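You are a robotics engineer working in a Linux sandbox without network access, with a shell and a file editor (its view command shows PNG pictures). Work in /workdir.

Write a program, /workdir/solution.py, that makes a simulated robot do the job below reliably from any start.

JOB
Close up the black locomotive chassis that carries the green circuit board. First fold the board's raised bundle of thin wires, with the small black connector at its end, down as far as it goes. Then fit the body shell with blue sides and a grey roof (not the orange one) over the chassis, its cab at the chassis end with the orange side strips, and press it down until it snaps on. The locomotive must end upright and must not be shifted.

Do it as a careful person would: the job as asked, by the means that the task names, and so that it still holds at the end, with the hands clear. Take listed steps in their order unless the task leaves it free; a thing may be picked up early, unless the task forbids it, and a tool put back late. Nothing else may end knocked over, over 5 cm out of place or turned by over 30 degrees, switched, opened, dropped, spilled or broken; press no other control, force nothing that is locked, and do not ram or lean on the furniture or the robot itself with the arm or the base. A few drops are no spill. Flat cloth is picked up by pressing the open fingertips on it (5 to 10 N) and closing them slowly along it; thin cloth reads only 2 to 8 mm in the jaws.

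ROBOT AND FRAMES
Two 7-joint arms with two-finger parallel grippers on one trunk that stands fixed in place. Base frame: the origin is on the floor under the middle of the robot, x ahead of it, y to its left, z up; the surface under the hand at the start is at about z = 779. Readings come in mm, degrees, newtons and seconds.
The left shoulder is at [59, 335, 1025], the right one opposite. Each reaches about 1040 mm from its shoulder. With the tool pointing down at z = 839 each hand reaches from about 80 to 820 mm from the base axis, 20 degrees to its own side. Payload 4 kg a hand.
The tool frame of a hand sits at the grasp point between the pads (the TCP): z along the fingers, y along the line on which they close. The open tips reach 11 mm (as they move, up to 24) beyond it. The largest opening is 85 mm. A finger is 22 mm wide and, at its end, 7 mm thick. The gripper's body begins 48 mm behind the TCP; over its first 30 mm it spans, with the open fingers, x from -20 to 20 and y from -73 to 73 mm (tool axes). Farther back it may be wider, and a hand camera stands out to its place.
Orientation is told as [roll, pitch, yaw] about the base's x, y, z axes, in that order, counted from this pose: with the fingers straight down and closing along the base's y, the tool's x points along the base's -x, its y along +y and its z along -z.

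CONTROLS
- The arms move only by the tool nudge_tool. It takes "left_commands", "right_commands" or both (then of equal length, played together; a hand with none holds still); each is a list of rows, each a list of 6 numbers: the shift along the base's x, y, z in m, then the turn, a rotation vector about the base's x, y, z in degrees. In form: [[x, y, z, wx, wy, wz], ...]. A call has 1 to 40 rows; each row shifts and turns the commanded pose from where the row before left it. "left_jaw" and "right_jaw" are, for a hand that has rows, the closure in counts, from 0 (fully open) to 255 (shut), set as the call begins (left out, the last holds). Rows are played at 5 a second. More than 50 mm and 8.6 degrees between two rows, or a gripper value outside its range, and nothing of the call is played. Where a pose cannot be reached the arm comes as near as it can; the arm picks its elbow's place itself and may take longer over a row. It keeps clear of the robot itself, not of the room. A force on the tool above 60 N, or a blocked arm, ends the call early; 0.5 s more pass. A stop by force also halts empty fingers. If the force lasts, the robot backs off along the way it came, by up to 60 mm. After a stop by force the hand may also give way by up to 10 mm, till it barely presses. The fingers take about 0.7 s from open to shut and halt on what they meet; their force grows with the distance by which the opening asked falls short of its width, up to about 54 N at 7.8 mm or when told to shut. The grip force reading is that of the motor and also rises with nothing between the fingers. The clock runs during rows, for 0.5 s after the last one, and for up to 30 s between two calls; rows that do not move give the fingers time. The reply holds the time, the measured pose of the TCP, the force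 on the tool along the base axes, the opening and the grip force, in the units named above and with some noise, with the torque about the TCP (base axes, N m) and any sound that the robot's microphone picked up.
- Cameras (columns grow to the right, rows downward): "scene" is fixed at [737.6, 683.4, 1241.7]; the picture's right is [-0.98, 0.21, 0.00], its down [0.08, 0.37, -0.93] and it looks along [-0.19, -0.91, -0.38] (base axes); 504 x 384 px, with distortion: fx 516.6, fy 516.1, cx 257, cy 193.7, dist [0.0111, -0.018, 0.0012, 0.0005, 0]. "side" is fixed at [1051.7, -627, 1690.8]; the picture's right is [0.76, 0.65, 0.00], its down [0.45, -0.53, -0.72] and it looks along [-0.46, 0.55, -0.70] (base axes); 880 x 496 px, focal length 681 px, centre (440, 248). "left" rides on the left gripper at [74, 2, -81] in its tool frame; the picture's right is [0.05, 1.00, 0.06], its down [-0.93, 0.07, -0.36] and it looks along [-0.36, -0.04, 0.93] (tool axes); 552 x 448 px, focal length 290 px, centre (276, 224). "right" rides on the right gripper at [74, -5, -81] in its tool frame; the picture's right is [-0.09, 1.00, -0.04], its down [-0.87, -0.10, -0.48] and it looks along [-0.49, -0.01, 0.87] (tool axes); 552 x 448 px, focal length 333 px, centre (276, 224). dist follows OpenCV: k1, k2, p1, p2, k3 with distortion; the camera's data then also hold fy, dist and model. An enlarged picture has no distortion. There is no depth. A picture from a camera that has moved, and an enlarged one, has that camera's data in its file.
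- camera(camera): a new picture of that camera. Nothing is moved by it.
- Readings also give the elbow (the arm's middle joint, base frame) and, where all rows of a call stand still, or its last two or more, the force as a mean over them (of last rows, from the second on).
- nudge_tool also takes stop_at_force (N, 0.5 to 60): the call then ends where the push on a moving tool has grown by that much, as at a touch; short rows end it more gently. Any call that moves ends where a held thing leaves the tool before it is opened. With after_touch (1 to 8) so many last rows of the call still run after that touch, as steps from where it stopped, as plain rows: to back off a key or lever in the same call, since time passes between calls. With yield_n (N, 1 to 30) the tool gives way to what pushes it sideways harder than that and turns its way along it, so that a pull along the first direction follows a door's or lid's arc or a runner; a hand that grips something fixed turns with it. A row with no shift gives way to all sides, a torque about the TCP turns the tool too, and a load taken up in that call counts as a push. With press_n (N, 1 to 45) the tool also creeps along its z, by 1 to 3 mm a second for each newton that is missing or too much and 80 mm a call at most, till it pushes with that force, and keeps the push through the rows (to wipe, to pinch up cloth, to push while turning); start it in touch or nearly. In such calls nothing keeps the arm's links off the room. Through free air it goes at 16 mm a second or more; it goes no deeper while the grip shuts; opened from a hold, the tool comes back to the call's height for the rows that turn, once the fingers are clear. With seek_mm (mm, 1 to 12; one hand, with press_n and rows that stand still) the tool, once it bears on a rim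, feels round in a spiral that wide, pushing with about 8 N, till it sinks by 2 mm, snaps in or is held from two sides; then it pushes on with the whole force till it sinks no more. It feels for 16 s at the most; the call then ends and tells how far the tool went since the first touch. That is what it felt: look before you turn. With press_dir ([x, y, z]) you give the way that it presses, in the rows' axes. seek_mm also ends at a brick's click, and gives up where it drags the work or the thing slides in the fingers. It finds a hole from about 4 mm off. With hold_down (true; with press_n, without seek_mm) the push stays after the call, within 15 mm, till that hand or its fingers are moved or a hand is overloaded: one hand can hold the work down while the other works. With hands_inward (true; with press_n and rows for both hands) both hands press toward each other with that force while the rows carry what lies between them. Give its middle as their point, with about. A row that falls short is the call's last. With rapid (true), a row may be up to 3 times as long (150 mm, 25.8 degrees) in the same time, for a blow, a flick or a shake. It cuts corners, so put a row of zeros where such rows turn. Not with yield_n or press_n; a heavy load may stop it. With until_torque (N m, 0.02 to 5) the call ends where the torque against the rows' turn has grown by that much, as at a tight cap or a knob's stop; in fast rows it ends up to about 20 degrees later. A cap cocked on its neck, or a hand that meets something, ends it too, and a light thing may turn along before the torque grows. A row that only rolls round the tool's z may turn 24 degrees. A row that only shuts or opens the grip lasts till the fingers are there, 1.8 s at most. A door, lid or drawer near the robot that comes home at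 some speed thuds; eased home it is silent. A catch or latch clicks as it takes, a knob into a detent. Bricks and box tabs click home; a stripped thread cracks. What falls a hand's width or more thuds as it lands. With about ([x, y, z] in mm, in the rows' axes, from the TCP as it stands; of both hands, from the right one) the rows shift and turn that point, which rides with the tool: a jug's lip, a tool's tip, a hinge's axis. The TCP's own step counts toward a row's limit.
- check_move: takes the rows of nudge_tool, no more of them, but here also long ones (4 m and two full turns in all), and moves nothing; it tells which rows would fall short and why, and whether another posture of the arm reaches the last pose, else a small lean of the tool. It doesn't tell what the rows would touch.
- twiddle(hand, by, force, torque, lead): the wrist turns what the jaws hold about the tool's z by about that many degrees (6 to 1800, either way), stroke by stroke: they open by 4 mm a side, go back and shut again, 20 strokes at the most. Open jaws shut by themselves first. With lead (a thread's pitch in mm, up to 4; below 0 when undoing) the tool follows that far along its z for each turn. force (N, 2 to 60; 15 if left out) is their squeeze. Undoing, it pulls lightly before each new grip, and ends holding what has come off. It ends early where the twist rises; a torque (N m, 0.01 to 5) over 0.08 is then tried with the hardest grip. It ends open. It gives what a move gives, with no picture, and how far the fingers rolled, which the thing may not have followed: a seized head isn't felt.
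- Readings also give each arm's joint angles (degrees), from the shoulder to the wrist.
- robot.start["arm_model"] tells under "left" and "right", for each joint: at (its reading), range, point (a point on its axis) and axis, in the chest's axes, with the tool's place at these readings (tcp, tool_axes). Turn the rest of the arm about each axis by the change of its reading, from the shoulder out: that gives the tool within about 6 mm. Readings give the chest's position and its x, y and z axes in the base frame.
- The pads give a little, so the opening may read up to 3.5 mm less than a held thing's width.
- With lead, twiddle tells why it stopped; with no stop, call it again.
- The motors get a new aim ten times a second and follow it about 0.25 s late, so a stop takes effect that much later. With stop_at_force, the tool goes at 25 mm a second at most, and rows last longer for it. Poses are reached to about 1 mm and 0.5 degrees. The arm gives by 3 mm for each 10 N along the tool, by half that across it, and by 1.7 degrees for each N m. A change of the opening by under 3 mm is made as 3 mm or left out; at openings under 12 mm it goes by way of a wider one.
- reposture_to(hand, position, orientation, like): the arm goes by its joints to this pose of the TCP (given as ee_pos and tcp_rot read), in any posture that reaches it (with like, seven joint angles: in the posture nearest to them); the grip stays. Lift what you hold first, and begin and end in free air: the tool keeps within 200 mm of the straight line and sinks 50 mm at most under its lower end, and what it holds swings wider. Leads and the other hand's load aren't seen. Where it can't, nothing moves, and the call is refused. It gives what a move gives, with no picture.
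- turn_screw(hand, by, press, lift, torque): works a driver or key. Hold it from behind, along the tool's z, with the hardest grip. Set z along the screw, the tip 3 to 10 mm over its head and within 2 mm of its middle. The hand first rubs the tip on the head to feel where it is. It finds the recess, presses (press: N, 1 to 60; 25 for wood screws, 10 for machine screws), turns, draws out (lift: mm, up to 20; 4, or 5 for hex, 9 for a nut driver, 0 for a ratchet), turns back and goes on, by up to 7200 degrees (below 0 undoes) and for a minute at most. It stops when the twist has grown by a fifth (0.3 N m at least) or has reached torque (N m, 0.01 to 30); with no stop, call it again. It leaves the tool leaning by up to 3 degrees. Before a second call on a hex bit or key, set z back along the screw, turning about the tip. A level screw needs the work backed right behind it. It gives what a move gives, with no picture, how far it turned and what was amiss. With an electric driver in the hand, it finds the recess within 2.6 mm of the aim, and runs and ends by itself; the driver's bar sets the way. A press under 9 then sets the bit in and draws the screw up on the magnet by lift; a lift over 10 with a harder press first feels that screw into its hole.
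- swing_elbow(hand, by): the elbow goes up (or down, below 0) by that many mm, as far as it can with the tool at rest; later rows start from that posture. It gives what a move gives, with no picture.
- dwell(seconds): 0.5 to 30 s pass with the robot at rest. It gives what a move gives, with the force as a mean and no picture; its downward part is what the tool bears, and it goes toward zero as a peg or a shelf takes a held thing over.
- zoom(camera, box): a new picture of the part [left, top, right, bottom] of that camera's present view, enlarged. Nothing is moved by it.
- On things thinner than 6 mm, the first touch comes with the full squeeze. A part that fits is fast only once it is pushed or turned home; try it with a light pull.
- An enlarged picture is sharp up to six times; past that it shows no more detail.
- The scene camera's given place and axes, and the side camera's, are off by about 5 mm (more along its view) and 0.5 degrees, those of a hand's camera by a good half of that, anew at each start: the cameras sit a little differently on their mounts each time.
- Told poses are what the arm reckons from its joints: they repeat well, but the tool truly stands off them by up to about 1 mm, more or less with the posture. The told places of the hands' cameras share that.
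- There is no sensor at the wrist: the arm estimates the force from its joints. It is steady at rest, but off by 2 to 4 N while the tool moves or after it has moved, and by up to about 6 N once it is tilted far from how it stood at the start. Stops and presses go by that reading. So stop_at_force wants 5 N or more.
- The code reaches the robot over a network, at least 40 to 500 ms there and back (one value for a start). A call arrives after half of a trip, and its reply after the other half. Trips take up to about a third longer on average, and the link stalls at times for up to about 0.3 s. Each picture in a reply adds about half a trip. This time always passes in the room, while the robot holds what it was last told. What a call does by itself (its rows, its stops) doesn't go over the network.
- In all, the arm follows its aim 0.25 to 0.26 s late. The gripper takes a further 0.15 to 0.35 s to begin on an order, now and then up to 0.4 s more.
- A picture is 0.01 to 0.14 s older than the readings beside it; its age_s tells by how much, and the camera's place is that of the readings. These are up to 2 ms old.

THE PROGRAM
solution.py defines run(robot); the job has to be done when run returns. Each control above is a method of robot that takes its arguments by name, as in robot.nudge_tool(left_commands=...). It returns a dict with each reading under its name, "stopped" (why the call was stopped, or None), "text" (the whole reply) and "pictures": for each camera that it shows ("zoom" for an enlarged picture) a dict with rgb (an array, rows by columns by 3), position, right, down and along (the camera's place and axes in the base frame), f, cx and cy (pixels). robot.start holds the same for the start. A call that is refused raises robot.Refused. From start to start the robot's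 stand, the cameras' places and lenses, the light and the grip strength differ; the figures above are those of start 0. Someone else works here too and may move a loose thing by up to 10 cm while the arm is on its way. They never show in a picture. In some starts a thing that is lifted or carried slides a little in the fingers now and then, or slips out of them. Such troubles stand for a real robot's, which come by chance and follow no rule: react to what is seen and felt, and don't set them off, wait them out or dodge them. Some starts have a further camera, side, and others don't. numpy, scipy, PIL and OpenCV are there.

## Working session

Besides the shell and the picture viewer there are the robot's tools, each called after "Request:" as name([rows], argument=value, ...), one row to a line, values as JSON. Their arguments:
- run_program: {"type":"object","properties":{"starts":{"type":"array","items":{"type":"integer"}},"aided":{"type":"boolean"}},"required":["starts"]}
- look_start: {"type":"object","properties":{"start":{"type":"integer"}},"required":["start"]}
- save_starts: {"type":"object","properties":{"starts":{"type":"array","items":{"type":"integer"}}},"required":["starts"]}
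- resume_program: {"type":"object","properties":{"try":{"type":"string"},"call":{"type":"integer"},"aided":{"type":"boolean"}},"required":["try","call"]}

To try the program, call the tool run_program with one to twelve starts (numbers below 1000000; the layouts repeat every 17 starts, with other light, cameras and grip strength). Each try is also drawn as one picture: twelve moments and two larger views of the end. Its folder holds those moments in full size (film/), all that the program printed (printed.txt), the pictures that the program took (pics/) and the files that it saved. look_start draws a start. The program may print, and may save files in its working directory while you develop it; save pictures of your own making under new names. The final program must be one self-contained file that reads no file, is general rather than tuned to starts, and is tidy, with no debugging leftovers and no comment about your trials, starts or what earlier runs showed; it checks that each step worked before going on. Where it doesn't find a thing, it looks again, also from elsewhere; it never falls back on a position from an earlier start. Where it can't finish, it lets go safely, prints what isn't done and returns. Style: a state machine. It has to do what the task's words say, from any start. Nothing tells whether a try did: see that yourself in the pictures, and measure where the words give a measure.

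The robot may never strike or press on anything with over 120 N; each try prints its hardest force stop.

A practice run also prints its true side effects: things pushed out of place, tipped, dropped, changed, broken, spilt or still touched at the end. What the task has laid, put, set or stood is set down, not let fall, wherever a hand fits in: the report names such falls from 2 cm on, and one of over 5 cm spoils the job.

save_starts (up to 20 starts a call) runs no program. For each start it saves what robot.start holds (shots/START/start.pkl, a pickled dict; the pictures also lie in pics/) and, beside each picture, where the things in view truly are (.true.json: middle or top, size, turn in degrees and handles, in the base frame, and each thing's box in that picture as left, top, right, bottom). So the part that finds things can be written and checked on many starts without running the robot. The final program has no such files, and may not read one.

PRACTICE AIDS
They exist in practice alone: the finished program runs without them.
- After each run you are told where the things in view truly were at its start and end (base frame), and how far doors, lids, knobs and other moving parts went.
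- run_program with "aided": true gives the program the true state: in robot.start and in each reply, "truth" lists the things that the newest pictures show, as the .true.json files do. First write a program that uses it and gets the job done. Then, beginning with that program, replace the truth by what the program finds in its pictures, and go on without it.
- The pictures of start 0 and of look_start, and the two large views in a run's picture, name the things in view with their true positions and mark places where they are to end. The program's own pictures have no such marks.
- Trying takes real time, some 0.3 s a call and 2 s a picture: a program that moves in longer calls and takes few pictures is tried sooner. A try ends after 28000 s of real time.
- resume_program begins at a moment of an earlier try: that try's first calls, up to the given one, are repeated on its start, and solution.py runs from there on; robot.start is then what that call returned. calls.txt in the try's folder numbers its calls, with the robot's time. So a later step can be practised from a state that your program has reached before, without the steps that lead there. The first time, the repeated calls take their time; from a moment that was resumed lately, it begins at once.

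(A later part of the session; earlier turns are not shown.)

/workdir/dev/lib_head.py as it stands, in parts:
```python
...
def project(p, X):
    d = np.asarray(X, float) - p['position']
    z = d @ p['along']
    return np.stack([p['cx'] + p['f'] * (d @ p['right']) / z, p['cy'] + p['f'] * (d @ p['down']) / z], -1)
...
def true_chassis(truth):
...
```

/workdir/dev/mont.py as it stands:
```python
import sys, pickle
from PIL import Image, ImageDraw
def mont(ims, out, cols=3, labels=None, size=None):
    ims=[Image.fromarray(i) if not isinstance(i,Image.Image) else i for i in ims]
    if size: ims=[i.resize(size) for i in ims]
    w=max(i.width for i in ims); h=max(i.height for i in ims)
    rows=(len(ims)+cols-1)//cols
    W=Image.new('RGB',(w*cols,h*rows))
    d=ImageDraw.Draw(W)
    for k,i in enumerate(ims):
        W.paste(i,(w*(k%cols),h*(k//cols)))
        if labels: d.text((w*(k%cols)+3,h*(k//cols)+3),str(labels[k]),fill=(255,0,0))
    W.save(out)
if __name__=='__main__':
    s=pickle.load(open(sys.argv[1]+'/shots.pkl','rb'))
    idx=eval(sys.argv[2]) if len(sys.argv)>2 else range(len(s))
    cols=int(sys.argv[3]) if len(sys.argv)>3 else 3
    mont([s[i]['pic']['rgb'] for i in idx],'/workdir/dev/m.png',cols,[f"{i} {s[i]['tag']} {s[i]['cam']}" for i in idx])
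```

View /workdir/dev/m.png

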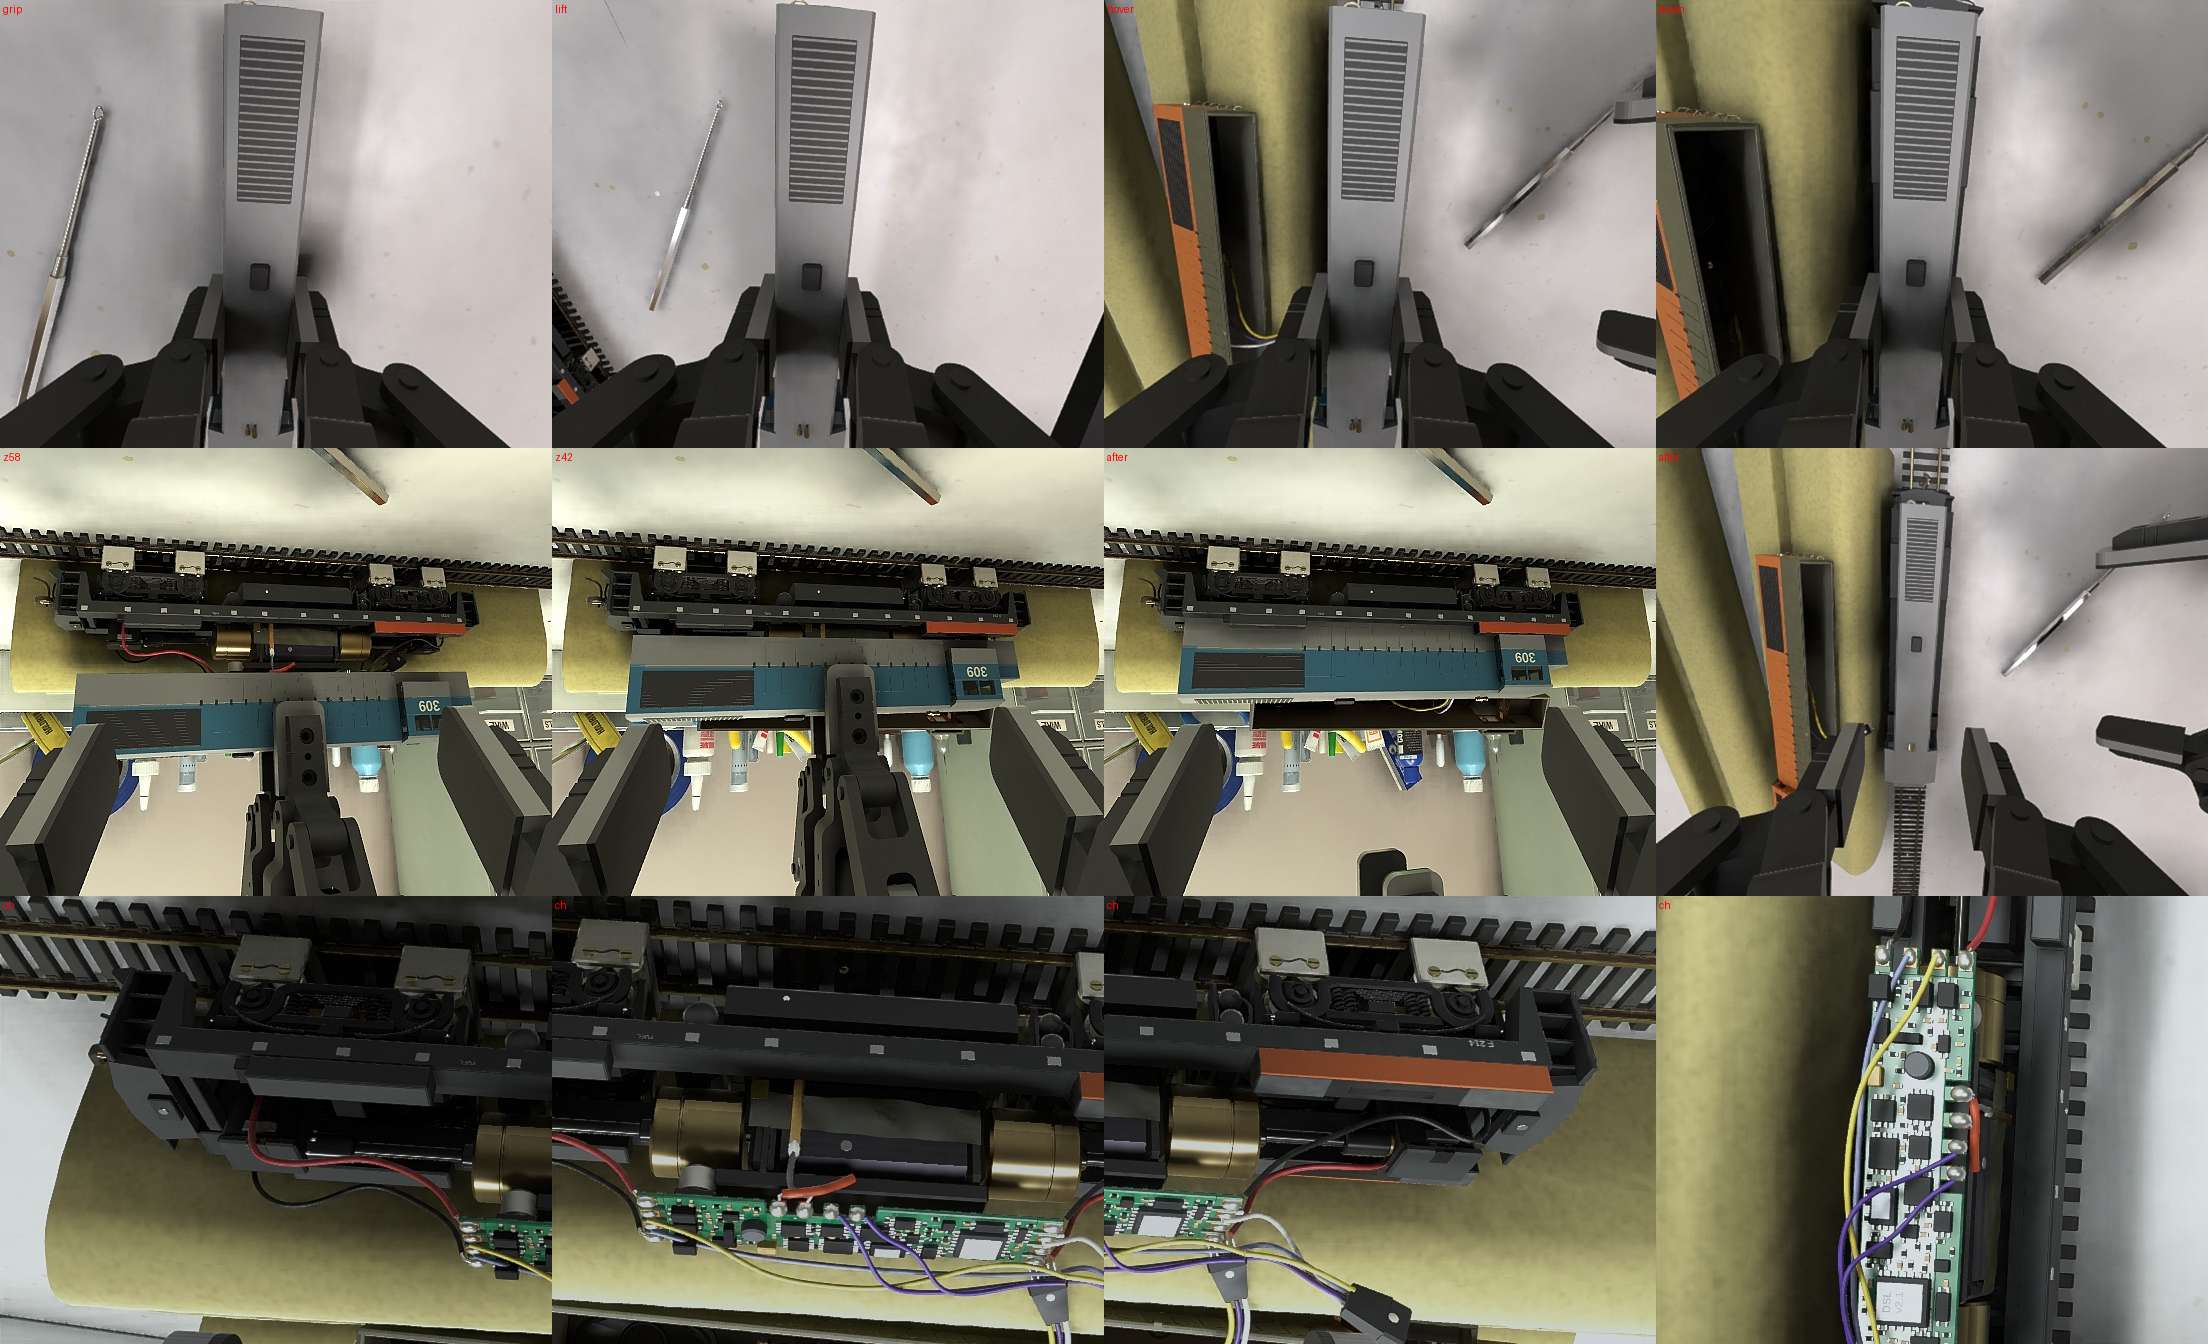

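```bash
mkdir -p /workdir/dev/parts; cd /workdir/dev; cat > parts/a_vision.py <<'E'
"""Close up a model locomotive: fold its wire harness, then snap the blue shell on.

Lengths are in mm, angles in degrees, forces in N. Poses are 4 x 4 matrices.
The left hand does the work and its camera does the looking.
"""
from dataclasses import dataclass
from enum import Enum, auto

import cv2
import numpy as np
from numpy.linalg import inv, norm
from scipy.optimize import least_squares
from scipy.spatial.transform import Rotation


# ------------------------------------------------------------------ geometry

def shift(x=0.0, y=0.0, z=0.0):
    pose = np.eye(4)
    pose[:3, 3] = x, y, z
    return pose


def turn(x=0.0, y=0.0, z=0.0):
    """A turn by this rotation vector."""
    pose = np.eye(4)
    pose[:3, :3] = Rotation.from_rotvec([x, y, z], degrees=True).as_matrix()
    return pose


def from_twist(twist):
    return shift(*twist[:3]) @ turn(*twist[3:])


def to_twist(pose):
    return np.r_[pose[:3, 3], Rotation.from_matrix(pose[:3, :3]).as_rotvec(degrees=True)]


def apply(pose, points):
    return np.asarray(points, float) @ pose[:3, :3].T + pose[:3, 3]


def heading(pose):
    return np.degrees(np.arctan2(pose[1, 0], pose[0, 0]))


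def square_grid(count, step):
    """Points of the xy plane, count steps to each side of the origin."""
    y, x = np.mgrid[-count:count + 1, -count:count + 1] * step
    return np.dstack([x, y, np.zeros(x.shape)])


# -------------------------------------------------------- what the things are

def tones(rgb):
    """Log brightness and two log colour ratios: exposure and cast only offset them."""
    r, g, b = np.moveaxis(np.log(np.asarray(rgb, np.float32) + 20), -1, 0)
    return np.stack([(r + g + b) / 3, 2 * (r - g), 1.5 * (b - (r + g) / 2)], -1)


class Model:
    """A thing as coloured boxes (x0, x1, y0, y1, z0, z1, colour), with landmarks
    (x, y, z, radius) at which its look is distinct enough to measure by."""

    BACKGROUND = (150, 150, 150)

    def __init__(self, boxes, landmarks=()):
        bounds = np.array([box[:6] for box in boxes], np.float32)
        self.low, self.high = bounds[:, 0::2], bounds[:, 1::2]
        self.tones = tones([box[6] for box in boxes] + [self.BACKGROUND])
        self.landmarks = np.array(landmarks, float)

    def cast(self, eye, points):
        """For the rays from eye through points: the first box hit (-1 for none),
        and how far along the ray, the point itself being at 1."""
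        rays = (points - eye).astype(np.float32)
        inverse = np.moveaxis(1 / np.where(rays == 0, np.float32(1e-9), rays), -1, 0).reshape(3, -1)
        first = np.full(inverse.shape[1], -1)
        nearest = np.full(inverse.shape[1], np.inf, np.float32)
        for index, corners in enumerate((np.stack([self.low, self.high], 1) - eye).astype(np.float32)):
            a, b = corners[:, :, None] * inverse
            enter, leave = np.minimum(a, b).max(0), np.maximum(a, b).min(0)
            hit = (enter <= leave) & (leave > 0) & (enter < nearest)
            first[hit], nearest[hit] = index, enter[hit]
        return first.reshape(rays.shape[:-1]), nearest.reshape(rays.shape[:-1])


def both_sides(x0, x1, y0, y1, *rest):
    return [(x0, x1, y0, y1, *rest), (x0, x1, -y1, -y0, *rest)]


BLACK, SOOT, GREY, WHITE = (18, 18, 18), (38, 39, 39), (92, 96, 96), (160, 160, 160)
BLUE, ORANGE, GREEN, BRASS = (25, 62, 80), (150, 72, 38), (55, 95, 70), (105, 85, 48)

# The chassis's origin is where the middle of the shell's rim seats; x points to the cab end.
SILL_MARKS = (-89.8, -72.8, -58.1, -44.0, -27.7, -13.7, 5.0, 21.1, 36.5, 53.9, 71.5, 89.0)
CHASSIS = Model(
    [(-92.3, 93, -17.9, 17.9, -5.1, 0, SOOT),                   # deck
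     (-100, 100, -16, 16, -22, -0.5, BLACK),                    # pilots, trucks and tank
     (-80, 80, -8.5, 8.5, 0, 14, BLACK),                        # motor and gear towers
     (-33.5, -18.5, -8.7, 8.7, 1, 15, BRASS),                   # flywheels
     (24.5, 39.5, -8.7, 8.7, 1, 15, BRASS),
     (-18, 24, -8, 8, 14, 23, BLACK),                           # board carrier
     (-35, 38, -8.5, 8.5, 23.5, 24.9, GREEN),                   # circuit board
     (21.7, 30.3, -5.6, 4.2, 24.9, 26.3, SOOT),                 # chip and its label
     (22.7, 29.3, -4.6, 3.2, 26.3, 26.4, WHITE),
     (-125, 125, -13, 13, -37.3, -34, SOOT),                    # track
     *both_sides(-74.5, -42.5, 12, 17.5, 0, 4.4, SOOT),         # boxes on the walkway
     *both_sides(40.9, 91.8, 11.8, 17.6, 0, 5.7, SOOT),         # cab base and its strips
     *both_sides(40.9, 91.8, 17.6, 18, 0, 5.7, ORANGE),
     *(box for x in SILL_MARKS for box in both_sides(x - 1.15, x + 1.15, 17.9, 17.95, -3.05, -1.15, WHITE))],
    [*((x, 17.95, -2.1, 2.0) for x in SILL_MARKS),
     (40.9, 18, 2.8, 4), (91.8, 18, 2.8, 4), (26, -0.7, 26.4, 4.6)])

# The shell's origin is the middle of its rim; x points to the cab end.
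SHELL = Model(
    [(-92, 78, -11.4, 11.4, 0, 13, GREY),                       # hood: skirt, band and roof
     (-92, 78, -11.4, 11.4, 13, 32.3, BLUE),
     (-92, 78, -11, 11, 32.3, 34, GREY),
     (78, 92, -11.4, 11.4, 0, 13, GREY),                        # nose
     (78, 92, -11.4, 11.4, 13, 19.5, BLUE),
     (78, 92, -11.4, 11.4, 19.5, 20.5, GREY),
     (51, 77.5, -17.3, 17.3, 5.7, 30, BLUE),                    # cab and its roof
     (51, 77.5, -17.3, 17.3, 30, 32, GREY),
     (-85.8, -45.6, -7.5, 7.5, 34, 34.2, SOOT),                 # roof grille
     (-26.7, -17.6, -3, 3, 34, 35.6, SOOT),                     # exhaust
     (-91, 91, -10.4, 10.4, -0.1, 0, BLACK),                    # open underside
     *both_sides(-86.4, -41.2, 11.4, 11.7, 15, 30, SOOT)],      # side grilles
    [*((x, y, 34.2, 2.4) for x in (-85.8, -45.6) for y in (-7.5, 7.5)),
     (-22.15, 0, 35.6, 7)])


# -------------------------------------------------------------------- vision

class Picture:
    """One picture. It is read at points given in its camera's frame."""

    def __init__(self, data):
        self.tones = tones(data["rgb"])
        self.size = np.array(self.tones.shape[1::-1])
        self.focal = data["f"]
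        self.centre = np.array([data["cx"], data["cy"]]) - 0.5
        self.camera = shift(*data["position"])
        axes = np.column_stack([data["right"], data["down"], data["along"]])
        self.camera[:3, :3] = Rotation.from_matrix(axes).as_matrix()

    def project(self, points):
        return self.centre + self.focal * points[..., :2] / np.maximum(points[..., 2:], 1)

    def shows(self, point, radius):
        pixel, margin = self.project(point), radius * self.focal / max(point[2], 1)
        return bool(np.all((pixel > margin) & (pixel < self.size - 1 - margin)))

    def sample(self, points):
        pixels = np.clip(self.project(points), -1, self.size).astype(np.float32)
        return cv2.remap(self.tones, pixels, None, cv2.INTER_LINEAR, borderMode=cv2.BORDER_REPLICATE)


def soften(image):
    return cv2.GaussianBlur(image, (0, 0), 0.8)


def peak_of(scores):
    """The best score and its place, in steps from the middle, finer than a step."""
    scores = np.nan_to_num(scores, nan=0, posinf=0, neginf=0)
    row, column = np.add(np.unravel_index(scores[1:-1, 1:-1].argmax(), np.subtract(scores.shape, 2)), 1)
    lines = np.array([scores[row, column - 1:column + 2], scores[row - 1:row + 2, column]])
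    fraction = (lines[:, 2] - lines[:, 0]) / np.maximum(lines @ [-2, 4, -2], 1e-6)
    return scores[row, column], [column, row] + np.clip(fraction, -0.5, 0.5) - len(scores) // 2


def match(picture, model, pose, plane, radius, reach, step, outline=False):
    """Draw the model at pose onto a patch of a plane (both in the camera's frame), and slide
    the drawing over the picture. Gives the best likeness and the shift that has it.
    With outline, only the model and a narrow border round it are compared."""
    half, slack = int(round(radius / step)), int(np.ceil(reach / step)) + 1
    points = apply(plane, square_grid(half + slack, step))
    to_model = inv(pose)
    boxes, _ = model.cast(to_model[:3, 3], apply(to_model, points[slack:-slack, slack:-slack]))
    mask = None
    if outline:
        mask = cv2.dilate(np.uint8(boxes >= 0), np.ones((3, 3)), iterations=int(np.ceil(6 / step)))
    scores = cv2.matchTemplate(soften(picture.sample(points)), soften(model.tones[boxes]),
                               cv2.TM_CCOEFF_NORMED, mask=mask)
    likeness, place = peak_of(scores)
    return likeness, plane[:3, :2] @ place * step
E
cat > t1.py <<'E'
import sys,pickle,time; sys.path[:0]=['/workdir/dev','/workdir/dev/parts']
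from a_vision import *
from lib_head import true_chassis
from mont import mont
s=pickle.load(open('/workdir/runs/007_start3/shots.pkl','rb')); he=from_twist(np.load('/workdir/dev/he3.npy'))
C,yaw=true_chassis(s[-1]['truth']); TC=shift(*C)@turn(z=yaw)@shift(1.5,0,-2.4)
sh=s[-1]['truth']['blue spare shell']; TS=shift(*sh['centre'][:2],C[2]-39.75)@turn(z=sh['yaw']+180)
def untone(t):
    M=np.array([[1/3,1/3,1/3],[2,-2,0],[-.75,-.75,1.5]]); return np.clip(np.exp(t@inv(M).T)-20,0,255).astype(np.uint8)
def render(p,model,pose):
    v,u=np.mgrid[:448,:552]; pts=np.dstack([(u-p.centre[0])/p.focal,(v-p.centre[1])/p.focal,np.ones(u.shape)])
    I=inv(pose); b,_=model.cast(I[:3,3],apply(I,pts)); return b
def overlay(rgb,b):
    e=(b!=np.roll(b,1,0))|(b!=np.roll(b,1,1)); o=(255*(rgb/255)**0.7).astype(np.uint8); o[e]=(o[e]*0.4+np.array([255,0,255])*0.6); return o
if __name__=='__main__':
    ims=[]
    for i in (1,2,3,17,18,19,33,34,35,53,54,55):
        p=Picture(s[i]['pic']); m,T=(CHASSIS,TC) if i<28 else (SHELL,TS)
        t=time.time(); b=render(p,m,inv(p.camera@he)@T); ims.append(overlay(s[i]['pic']['rgb'],b))
    print(time.time()-t)
    mont(ims,'/workdir/dev/m.png',3)
E
python3 t1.py
```

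```text
0.28687047958374023
```

View /workdir/dev/m.png

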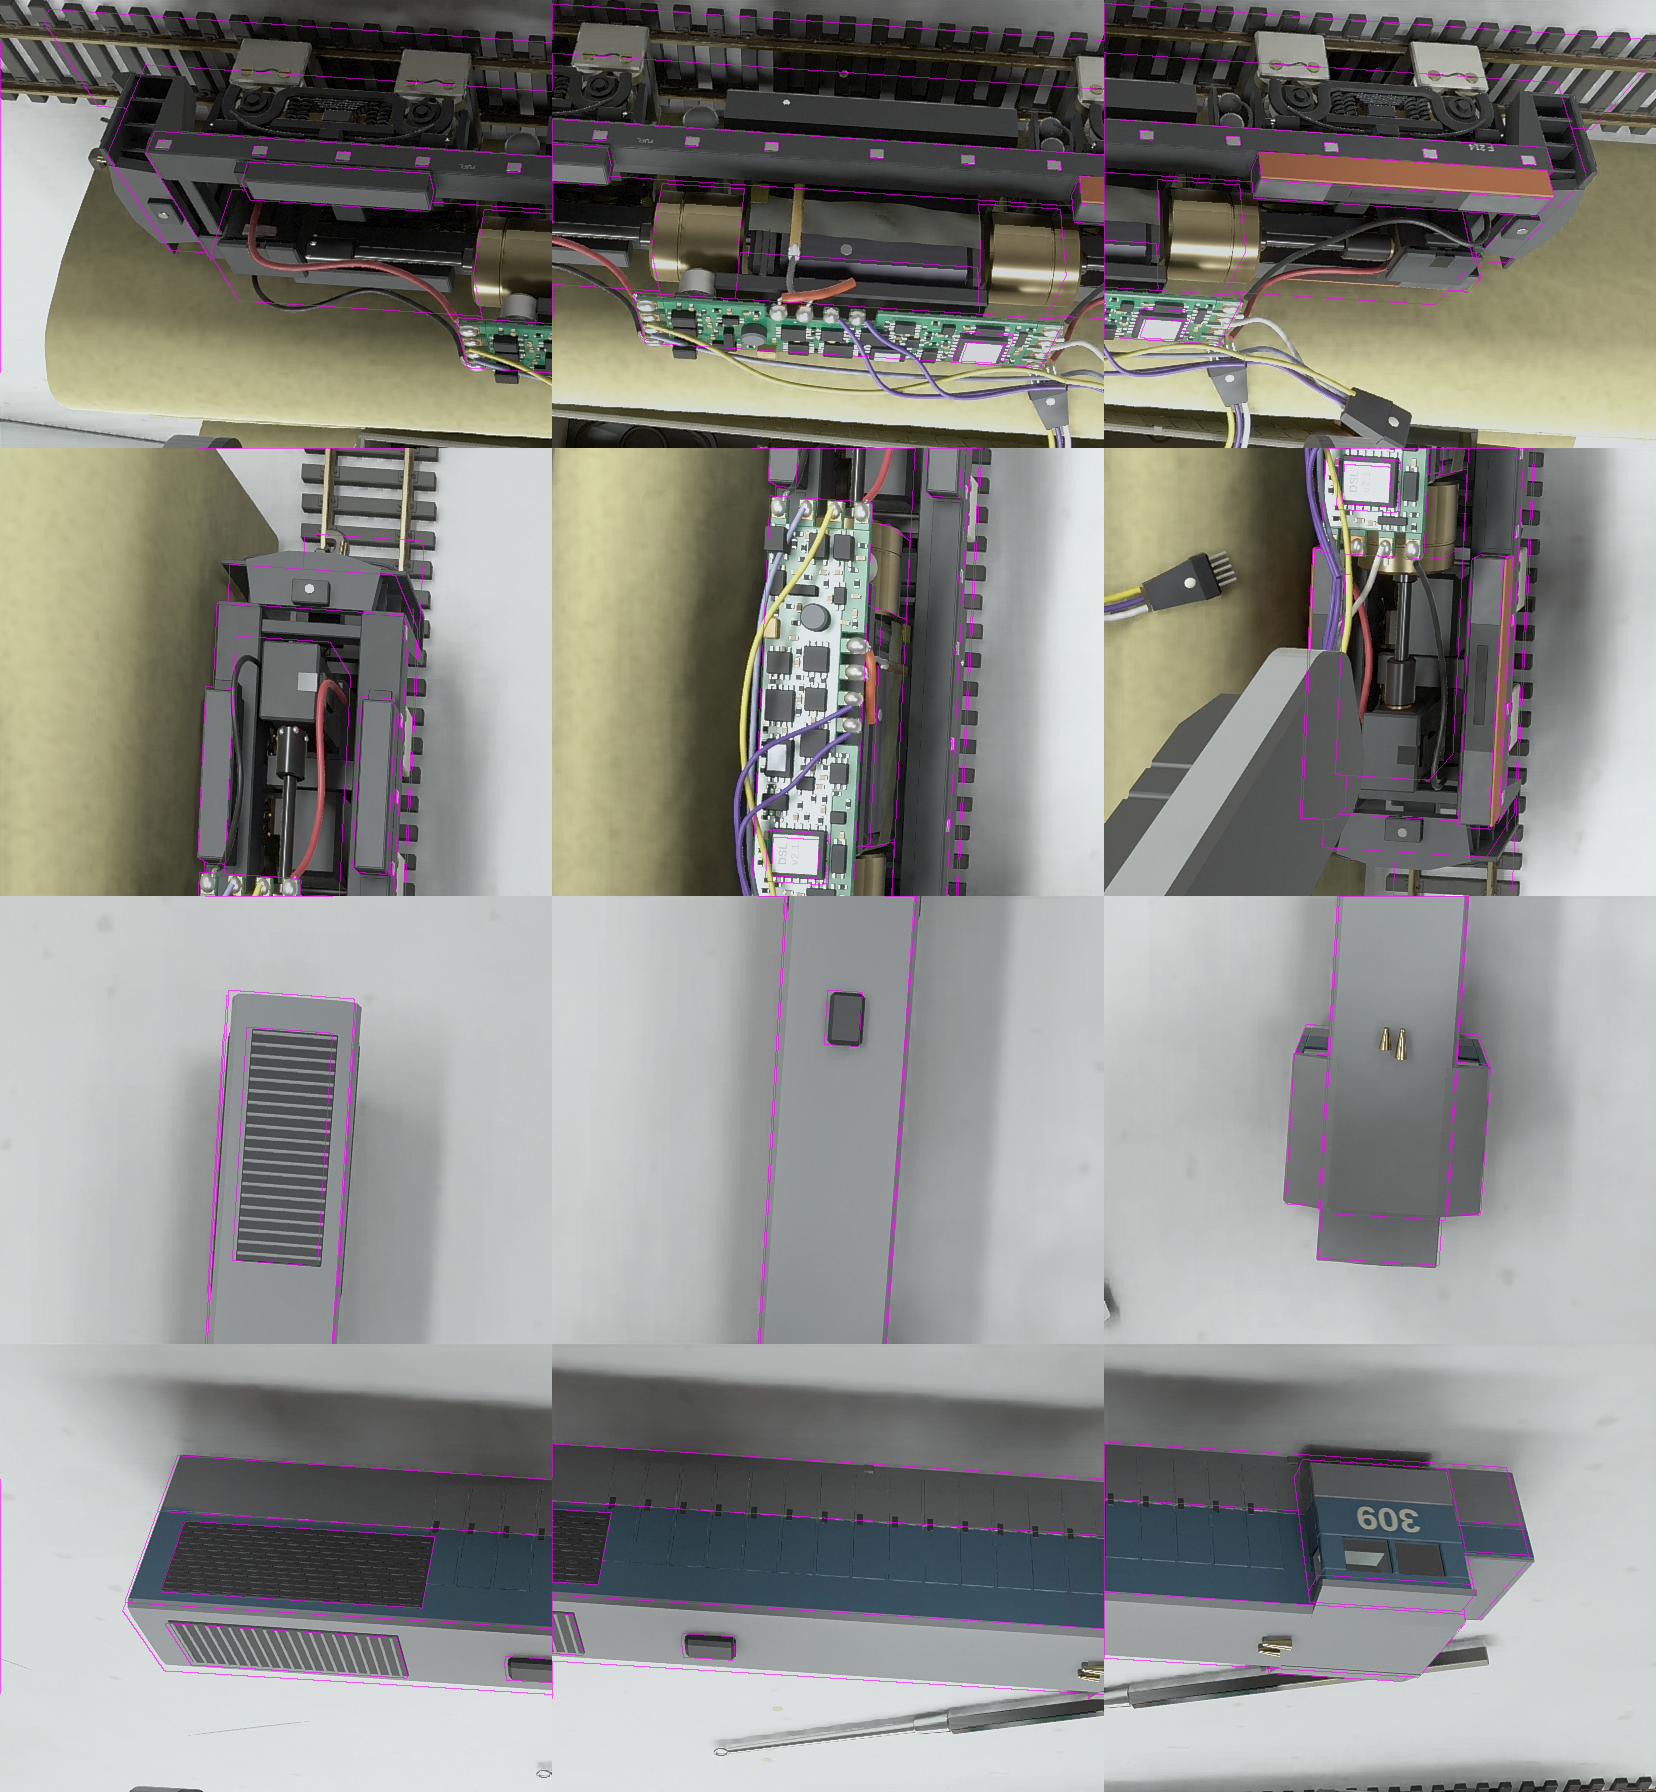

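```bash
cd /workdir; cut -c1-170 runs/006_start1/printed.txt | head -70; cut -c1-200 runs/003_start1/printed.txt | tail -32
```

```text
STOP stopped in row 6 (left hand): the force on the tool changed by as much as was asked; the commanded pose now lies on the row's line, as far along as the tool got
   !! stopped in row 6 (left hand): the force on the tool changed by as much as was asked; the commanded pose now lies on the row's line, as far along as the tool got
(0, 0, 0) [ 2.9 -0.8 60.8] F[-0.2 -0.2  3.8] [ 2.7 -0.3 40.9] 0 [-0.3  0.1 -3. ] -0.16
(0, 1, 0) [ 2.6  1.1 57.3] F[-0.7 -0.1  3.3] | [ 3.1  1.6 46.7] F[-0.1 -0.7  2.2] | [ 2.8  1.4 40.8] F[ 0.4 -0.8  3. ] | [ 2.5  1.5 40.2] F[ 0.8 -0.7  6.3] [ 3.1  1.7 19.
STOP stopped in row 3 (left hand): the force on the tool changed by as much as was asked; the commanded pose now lies on the row's line, as far along as the tool got
   !! stopped in row 3 (left hand): the force on the tool changed by as much as was asked; the commanded pose now lies on the row's line, as far along as the tool got
(0, -1, 0) [ 2.7 -0.8 60.6] F[0.1 0.5 6.7] | [ 2.5 -1.1 60.7] F[-0.7 -0.8  2.6] [ 2.6 -1.3 40.9] 0 [-0.3  0.1 -3. ] -0.16
STOP stopped in row 6 (left hand): the force on the tool changed by as much as was asked; the commanded pose now lies on the row's line, as far along as the tool got
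   !! stopped in row 6 (left hand): the force on the tool changed by as much as was asked; the commanded pose now lies on the row's line, as far along as the tool got
(0, 2, 0) [ 3.1  2.  62.9] F[ 0.8 -0.7  3.2] [ 3.1  1.7 42.9] 0 [-0.3  0.1 -3. ] -0.16
STOP stopped in row 6 (left hand): the force on the tool changed by as much as was asked; the commanded pose now lies on the row's line, as far along as the tool got
   !! stopped in row 6 (left hand): the force on the tool changed by as much as was asked; the commanded pose now lies on the row's line, as far along as the tool got
(0, -2, 0) [ 2.4 -2.2 60.6] F[ 0.6 -2.2  2.2] [ 2.4 -2.3 40.9] 0 [-0.3  0.1 -3. ] -0.16
STOP stopped in row 6 (left hand): the force on the tool changed by as much as was asked; the commanded pose now lies on the row's line, as far along as the tool got
   !! stopped in row 6 (left hand): the force on the tool changed by as much as was asked; the commanded pose now lies on the row's line, as far along as the tool got
(0, 3, 0) [ 3.   3.3 62.6] F[ 0.3 -0.6  1.7] [ 3.5  3.6 42.9] 0 [-0.3  0.1 -3. ] -0.16
STOP stopped in row 6 (left hand): the force on the tool changed by as much as was asked; the commanded pose now lies on the row's line, as far along as the tool got
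   !! stopped in row 6 (left hand): the force on the tool changed by as much as was asked; the commanded pose now lies on the row's line, as far along as the tool got
(0, -3, 0) [ 2.7 -2.7 61. ] F[-0.5 -0.6  2.9] [ 3.4 -2.5 40.9] 0 [-0.3  0.1 -3. ] -0.16
(1.5, 0, 0) [ 3.5  0.1 58.1] F[-0.6 -0.3  2.4] | [ 3.6  0.6 47.5] F[-0.2 -0.7  1.1] | [ 3.6  0.3 41.6] F[-0.3 -0.2  2.5] | [ 3.6  0.1 37.9] F[ 0.1 -0.7  1.8] [ 3.9  0.5 1
(-1.5, 0, 0) [ 0.9  0.9 57.7] F[ 0.1 -0.2  2. ] | [ 0.8  0.5 47.3] F[-0.  -0.6  1.4] | [ 1.5 -0.2 41.1] F[-1.2 -0.9  1.5] | [ 1.  -0.1 37.4] F[-0.8 -0.8  2.4] [ 0.8  0.  
(3, 0, 0) [ 5.2  0.4 56.8] F[ 0.5 -1.1  2.5] | [ 5.2  0.4 46.4] F[-0.2 -1.1  1.7] | [ 4.8  0.  41.2] F[-0.8 -2.   1.9] | [ 5.6  0.6 37. ] F[-0.8 -1.1  2. ] [ 5.9  0.1 16.
(-3, 0, 0) [-0.2  0.5 56.2] F[-0.3 -1.4  2.4] | [-0.6  0.4 46.8] F[-0.3 -1.2  1.9] | [-0.4  0.4 40.9] F[-1.2 -0.8  1.1] | [-0.8 -0.2 38.8] F[-0.5 -0.7  4.7] [-0.2  0.2 15
(5, 0, 0) [ 7.2  0.1 56.4] F[ 0.4 -0.4  1.3] | [ 7.1  0.1 46.1] F[-0.6 -0.2  1.6] | [ 7.   0.1 40. ] F[-0.1 -1.   1.8] | [ 6.9  0.1 37.9] F[-1.3 -1.1  4.7] [ 6.9 -0.  14.
STOP stopped in row 6 (left hand): the force on the tool changed by as much as was asked; the commanded pose now lies on the row's line, as far along as the tool got
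   !! stopped in row 6 (left hand): the force on the tool changed by as much as was asked; the commanded pose now lies on the row's line, as far along as the tool got
(-5, 0, 0) [-2.7  0.1 60.1] F[-1.4 -0.5  1.6] [-2.3 -0.4 37.9] 0 [-1.5  0.2 -1.9] 0.12
STOP stopped in row 2 (left hand): the force on the tool changed by as much as was asked; the commanded pose now lies on the row's line, as far along as the tool got
   !! stopped in row 2 (left hand): the force on the tool changed by as much as was asked; the commanded pose now lies on the row's line, as far along as the tool got
(0, 0, 1) [ 2.8  0.4 58.9] F[ 0.6 -0.3  2.2] | [ 3.2 -0.2 48.6] F[-0.7  0.2  2.7] | [ 2.7  0.1 47. ] F[-0.8 -0.2  2.8] [ 2.7 -0.3 20.9] 0 [-1.6 -0.  -1.9] 0.16
STOP stopped in row 4 (left hand): the force on the tool changed by as much as was asked; the commanded pose now lies on the row's line, as far along as the tool got
   !! stopped in row 4 (left hand): the force on the tool changed by as much as was asked; the commanded pose now lies on the row's line, as far along as the tool got
(0, 0, -1) [ 2.8  0.1 57.2] F[-0.3 -0.4  2.8] | [ 3.3 -0.1 55.1] F[-1.2 -0.6  1.9] [ 2.7 -0.3 28.9] 1 [-1.6 -0.  -1.9] 0.16
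STOP stopped in row 6 (left hand): the force on the tool changed by as much as was asked; the commanded pose now lies on the row's line, as far along as the tool got
   !! stopped in row 6 (left hand): the force on the tool changed by as much as was asked; the commanded pose now lies on the row's line, as far along as the tool got
(0, 0, 2) [ 2.2  0.1 64. ] F[-1.  -0.2  1.4] [ 1.8 -0.1 37.9] 1 [-1.6 -0.2 -1.9] 0.08
68 [59.7 -2.2 67.9] [ 0.2 -0.4  2.2] -40.0 -25.0 [650.0, 38.0, 814.0] []
go left [641.8  96.7 880.1] -> [641.7, 96.2, 879.9] [0.0, 0.0, 10.2] F [0.1, 0.3, 1.3] w 0.0 t 11.3 []
66 [58.9 -1.8 65.6] [ 0.5 -0.2  1.3] -40.0 -25.0 [650.0, 38.0, 814.0] []
go left [641.8  96.7 878.1] -> [641.6, 96.5, 878.8] [0.0, 0.1, 10.2] F [0.0, 0.3, 1.2] w 0.0 t 13.6 []
64 [58.9 -1.8 64.8] [ 0.3 -0.1  1.2] -40.8 -25.0 [650.0, 38.0, 814.0] []
go left [641.8  96.7 876.1] -> [642.7, 96.9, 875.8] [0.0, 0.1, 10.2] F [0.8, -0.2, 1.8] w 0.0 t 16.0 []
62 [59.  -2.9 61.8] [-0.2 -0.9  1.6] -47.9 -25.0 [650.0, 38.0, 814.0] []
go left [641.8  96.7 874.1] -> [641.9, 97.3, 874.0] [0.0, 0.1, 9.7] F [1.5, 0.1, 1.8] w 0.0 t 18.5 []
60 [59.5 -2.2 60. ] [-0.1 -1.4  1.7] -52.8 -25.0 [650.0, 38.0, 814.0] []
go left [641.8  96.7 872.1] -> [641.6, 96.4, 872.0] [0.1, 0.1, 10.2] F [1.2, 0.6, 1.3] w 0.0 t 21.0 []
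58 [58.7 -1.9 58. ] [ 0.4 -1.3  1.2] -56.7 -25.0 [650.0, 38.0, 814.0] []
go left [641.8  96.7 870.1] -> [641.5, 96.4, 870.2] [0.1, 0.1, 10.2] F [1.2, 0.1, 2.1] w 0.0 t 23.4 []
56 [58.7 -1.8 56. ] [-0.1 -1.3  1.9] -62.6 -25.0 [650.0, 38.0, 814.0] []
go left [641.8  96.7 868.1] -> [642.0, 97.1, 868.1] [-0.3, -0.4, 10.2] F [0.8, 0.5, 2.3] w 0.0 t 25.9 []
54 [59.4 -2.  53.8] [ 0.4 -1.1  2.2] -69.5 -25.0 [650.0, 38.0, 814.0] []
go left [641.8  96.7 866.1] -> [641.7, 96.3, 865.9] [0.1, 0.1, 10.2] F [1.2, -0.2, 2.5] w 0.0 t 28.1 []
52 [58.7 -2.  51.9] [-0.4 -0.9  2.4] -74.5 -25.0 [650.0, 38.0, 814.0] []
go left [641.8  96.7 864.1] -> [641.9, 96.3, 863.6] [0.1, 0.1, 10.2] F [0.3, 0.0, 2.5] w 0.0 t 30.4 []
50 [58.6 -2.2 50. ] [-0.1 -0.3  2.6] -80.5 -25.0 [650.0, 38.0, 814.0] []
go left [641.8  96.7 862.1] -> [641.6, 97.5, 862.4] [0.0, 0.0, 10.2] F [0.3, 0.1, 2.8] w 0.0 t 32.9 []
48 [59.7 -1.8 48. ] [ 0.  -0.3  2.9] -86.4 -25.0 [650.0, 38.0, 814.0] []
go left [641.8  96.7 860.1] -> [641.4, 96.2, 860.3] [0.1, 0.1, 10.2] F [0.1, 0.2, 3.4] w 0.0 t 35.4 []
46 [58.5 -1.7 45.6] [ 0.2 -0.4  3.3] -92.8 -25.0 [650.0, 38.0, 814.0] []
go left [641.8  96.7 858.1] -> [642.1, 97.0, 858.0] [0.1, 0.1, 10.2] F [-0.3, 0.3, 3.4] w 0.0 t 37.6 []
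44 [59.2 -2.4 44. ] [0.4 0.3 3.4] -98.5 -25.0 [650.0, 38.0, 814.0] []
go left [641.8  96.7 856.1] -> [642.2, 96.4, 857.3] [0.0, 0.0, 9.7] F [0.6, -0.2, 5.1] w 0.0 t 40.1 []
42 [58.7 -2.4 43. ] [-0.6 -0.4  5.1] -99.5 -23.4 [650.0, 39.0, 814.0] []
go left [641.8  96.7 854.1] -> [641.7, 96.1, 856.0] [-0.3, -0.2, 10.2] F [1.8, -1.6, 8.1] w 0.0 t 42.7 []
40 [58.5 -1.7 41.7] [-1.9 -1.4  7.9] -105.9 -6.4 [650.0, 39.0, 814.0] []
go left [641.8  96.7 852.1] -> [641.6, 97.9, 849.2] [0.5, 0.2, 10.3] F [1.5, -0.1, 4.8] w 0.0 t 45.4 []
38 [60.  -1.9 35.1] [ 0.7 -1.3  3.9] -120.0 -65.5 [650.0, 39.0, 814.0] []
go left [641.8  96.7 914.1] -> [641.4, 95.7, 914.9] [0.1, -0.2, 10.1] F [0.4, 0.4, 1.8] w 0.0 t 48.0 []
```

```bash
cd /workdir/dev; cat > parts/b_hand0.py <<'E'


class Hand:
    def __init__(self, robot, side):
        self.robot, self.side, self.reply = robot, side, robot.start
        self.aim = self.pose

    @property
    def pose(self):
        roll, pitch, yaw = self.reply[self.side + "_tcp_rot"]
        return shift(*self.reply[self.side + "_ee_pos"]) @ turn(z=yaw) @ turn(y=pitch) @ turn(x=roll)

    @property
    def opening(self):
        return self.reply[self.side + "_width"]

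    @property
    def force(self):
        return np.array(self.reply[self.side + "_force"])

    def rows(self, target, step):
        travel, angle = target[:3, 3] - self.aim[:3, 3], to_twist(target @ inv(self.aim))[3:]
        count = max(1, int(np.ceil(max(norm(travel), 5 * norm(angle)) / step)))
        return [(np.r_[travel / 1000, angle] / count).tolist()] * count

    def move(self, target, step=40, jaw=None, rest=0, **options):
        rows = self.rows(target, step) + [[0.0] * 6] * rest
        if jaw is not None:
            options[self.side + "_jaw"] = jaw
        for first in range(0, len(rows), 40):
            self.reply = self.robot.nudge_tool(**{self.side + "_commands": rows[first:first + 40]}, **options)
            if self.reply["stopped"]:
                self.aim = self.pose
                return False
        self.aim = target
        return True
E
cat parts/a_vision.py parts/b_hand0.py - > ../solution.py <<'E'

def run(robot):
    np.set_printoptions(precision=1, suppress=True, linewidth=200, floatmode='fixed', sign=' ')
    Hand(robot,'right').move(shift(330,-420,1100))
    h=Hand(robot,'left')
    T=shift(700,50,940)@turn(z=103)@turn(y=35)
    def err(): return np.r_[h.pose[:3,3]-h.aim[:3,3], to_twist(h.pose@inv(h.aim))[3:]]
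    h.move(T); print('arrive',err()); print(h.reply['text']); print(list(h.reply))
    for i in range(6): h.move(T); print('still',err())
    for i in range(4): h.reply=robot.dwell(seconds=0.5); print('dwell',err())
    for name,kw in (('1row',dict(step=40)),('4mm',dict(step=4)),('guard',dict(step=5,stop_at_force=5)),('rest2',dict(step=5,rest=2))):
        for i in range(3):
            h.move(shift(z=12)@T,**kw); a=err(); h.move(T,**kw); b=err(); h.move(shift(z=-12)@T,**kw); print(name,a,b,err())
    for d in (0.3,0.6,0.9,1.2,0.9,0.6,0.3,0):
        h.move(shift(d,0,8)@T,step=40); h.move(shift(d,0,0)@T,step=40); print('dx',d,err())
    for d in (0.15,0.3,0.45,0.6,0.45,0.3,0.15,0):
        U=T.copy(); U[:3,:3]=(turn(z=d)@T)[:3,:3]
        h.move(shift(0,0,8)@U,step=40); h.move(U,step=40); print('dyaw',d,err())
    for d in (0.15,0.3,0.45,0.6,0.45,0.3,0.15,0):
        U=T.copy(); U[:3,:3]=(turn(z=d)@T)[:3,:3]
        h.move(shift(0,0,8)@U@turn(y=2),step=40); h.move(U,step=40); a=err(); h.move(shift(z=-10)@U,step=5,stop_at_force=5); print('dyaw with pitch',d,a,err())
    print(robot.check_move(left_commands=[[0.3,0,0,0,0,0]]))
    print(robot.check_move(left_commands=[[0.01,0,0,0,0,0]]))
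E
```

```text
(no output)
```

Request:
run_program(starts=[1], aided=true)

```text
start 1: the program ran to its end; ended at 112 s after 106 calls; force stops 0; side effects: none; picture: runs/009_start1/film.png
truly, at the start (base frame, mm): wire harness middle [643.0, 89.0, 845.0], turned to -40.0 degrees (shut -100.0, open 0.0); locomotive chassis middle [650.0, 38.0, 814.0], turned -80.0 degrees; blue spare shell middle [453.0, -21.0, 792.0], turned -96.0 degrees; harness socket middle [641.0, 102.0, 851.0], turned to -25.0 degrees (shut -25.0, open 90.0); steel probe middle [539.0, -22.0, 777.0], turned -117.0 degrees; rear coupler middle [669.0, -67.0, 802.0], turned to 0.0 degrees (shut 0.0, open 18.0); sound decoder middle [650.0, 41.0, 834.0], turned -80.0 degrees; rear truck swivel middle [661.0, -22.0, 805.0], turned to -0.0 degrees (shut 0.0, open 9.0); rear truck middle [661.0, -25.0, 801.0], turned to 0.0 degrees (shut 0.0, open 4.0); front truck swivel middle [638.0, 104.0, 805.0], turned to -0.0 degrees (shut 0.0, open 9.0); front truck middle [638.0, 107.0, 801.0], turned to -0.0 degrees (shut 0.0, open 4.0); five-pin plug middle [675.0, 90.0, 833.0], turned -63.0 degrees; rear truck leading wheelset middle [658.0, -7.0, 796.0], turned to 0.0 degrees (shut 0.0, open 360.0); motor flywheel middle [649.0, 43.0, 819.0], turned to 0.0 degrees (shut 0.0, open 360.0); roller stand middle [664.0, -38.0, 784.0], turned -80.0 degrees; headlight lead middle [700.0, 99.0, 843.0]
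truly, at the end (base frame, mm): wire harness middle [643.0, 89.0, 845.0], turned to -40.0 degrees (shut -100.0, open 0.0); locomotive chassis middle [650.0, 38.0, 814.0], turned -80.0 degrees; speaker lead middle [710.0, 75.0, 839.0]; rear lamp lead middle [705.0, 77.0, 837.0]; locomotive shell middle [714.0, 80.0, 839.0], turned -81.0 degrees; headlight lead middle [700.0, 99.0, 843.0]; sound decoder middle [650.0, 41.0, 834.0], turned -80.0 degrees; boxed speaker middle [731.0, 17.0, 832.0], turned -81.0 degrees; five-pin plug middle [675.0, 90.0, 833.0], turned -63.0 degrees; harness socket middle [641.0, 102.0, 851.0], turned to -25.0 degrees (shut -25.0, open 90.0); motor flywheel middle [649.0, 43.0, 819.0], turned to 0.0 degrees (shut 0.0, open 360.0); wedge foam cradle middle [702.0, 79.0, 800.0]; rear truck swivel middle [661.0, -22.0, 805.0], turned to -0.0 degrees (shut 0.0, open 9.0); front truck swivel middle [638.0, 104.0, 805.0], turned to -0.0 degrees (shut 0.0, open 9.0); rear truck leading wheelset middle [658.0, -7.0, 796.0], turned to 0.0 degrees (shut 0.0, open 360.0); rear truck middle [661.0, -25.0, 801.0], turned to 0.0 degrees (shut 0.0, open 4.0)
truly, parts that move: wire harness turns from -100 (shut) to 0 (open) degrees: -40 at the start, -40 to -40 on the way, -40 at the end; harness socket turns from -25 (shut) to 90 (open) degrees: -25 at the start, -25 to -25 on the way, -25 at the end; rear coupler turns from 0 (shut) to 18 (open) degrees: 0 at the start, 0 to 0 on the way, 0 at the end; rear truck swivel turns from 0 (shut) to 9 (open) degrees: -0 at the start, -0 to -0 on the way, -0 at the end; rear truck turns from 0 (shut) to 4 (open) degrees: 0 at the start, 0 to 0 on the way, 0 at the end; front truck swivel turns from 0 (shut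) to 9 (open) degrees: -0 at the start, -0 to -0 on the way, -0 at the end; front truck turns from 0 (shut) to 4 (open) degrees: -0 at the start, -0 to -0 on the way, -0 at the end; rear truck leading wheelset turns from 0 (shut) to 360 (open) degrees: 0 at the start, 0 to 0 on the way, 0 at the end
 [793.0, 836.0]}, {'name': 'speaker lead', 'centre': [710.0, 75.0, 839.0], 'corners': [[726.0, 52.0, 829.0], [688.0, 96.0, 843.0], [679.0, 93.0, 836.0], [726.0, 51.0, 832.0]], 'top_z': 846.0}, {'name': 'rear lamp lead', 'centre': [705.0, 77.0, 837.0], 'corners': [[719.0, 71.0, 826.0], [686.0, 94.0, 842.0], [680.0, 92.0, 836.0], [719.0, 60.0, 827.0]], 'top_z': 846.0}, {'name': 'locomotive shell', 'centre': [714.0, 80.0, 839.0], 'size': [184.0, 35.0, 36.0], 'yaw': -81.0, 'tilt': 121, 'foot_top_z': [812.0, 865.0]}, {'name': 'headlight lead', 'centre': [700.0, 99.0, 843.0], 'corners': [[722.0, 106.0, 836.0], [722.0, 106.0, 836.0], [678.0, 95.0, 836.0], [678.0, 95.0, 836.0]], 'top_z': 848.0}, {'name': 'sound decoder', 'centre': [650.0, 41.0, 834.0], 'size': [73.0, 17.0, 10.0], 'yaw': -80.0, 'tilt': 0, 'foot_top_z': [829.0, 840.0]}, {'name': 'boxed speaker', 'centre': [731.0, 17.0, 832.0], 'size': [48.0, 18.0, 11.0], 'yaw': -81.0, 'tilt': 59, 'foot_top_z': [821.0, 844.0]}, {'name': 'five-pin plug', 'centre': [675.0, 90.0, 833.0], 'size': [8.0, 3.0, 10.0], 'yaw': -63.0, 'tilt': 56, 'foot_top_z': [828.0, 838.0]}, {'name': 'harness socket', 'centre': [641.0, 102.0, 851.0], 'handles': [[641.0, 103.0, 852.0]], 'moves': 'turns', 'axis': [0.99, 0.0, 0.15], 'pivot': [642.0, 97.0, 849.0], 'now': -25.0, 'shut_open': [-25.0, 90.0]}, {'name': 'motor flywheel', 'centre': [649.0, 43.0, 819.0], 'handles': [[655.0, 14.0, 819.0]], 'moves': 'turns', 'axis': [0.18, -0.98, 0.0], 'pivot': [650.0, 39.0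, 819.0], 'now': 0.0, 'shut_open': [0.0, 360.0]}, {'name': 'wedge foam cradle', 'centre': [702.0, 79.0, 800.0], 'corners': [[774.0, -65.0, 775.0], [720.0, 238.0, 775.0], [639.0, 224.0, 775.0], [693.0, -80.0, 775.0]], 'top_z': 835.0}, {'name': 'rear truck swivel', 'centre': [661.0, -22.0, 805.0], 'moves': 'turns', 'axis': [0.0, 0.0, 1.0], 'pivot': [661.0, -22.0, 804.0], 'now': -0.0, 'shut_open': [0.0, 9.0]}, {'name': 'front truck swivel', 'centre': [638.0, 104.0, 805.0], 'moves': 'turns', 'axis': [0.0, 0.0, 1.0], 'pivot': [638.0, 104.0, 804.0], 'now': -0.0, 'shut_open': [0.0, 9.0]}, {'name': 'rear truck leading wheelset', 'centre': [658.0, -7.0, 796.0], 'moves': 'turns', 'axis': [0.98, 0.18, 0.0], 'pivot': [658.0, -7.0, 796.0], 'now': 0.0, 'shut_open': [0.0, 360.0]}, {'name': 'rear truck', 'centre': [661.0, -25.0, 801.0], 'handles': [[648.0, -25.0, 797.0]], 'moves': 'turns', 'axis': [0.98, 0.18, 0.0], 'pivot': [661.0, -22.0, 804.0], 'now': 0.0, 'shut_open': [0.0, 4.0]}], 'pictures': {}}
```

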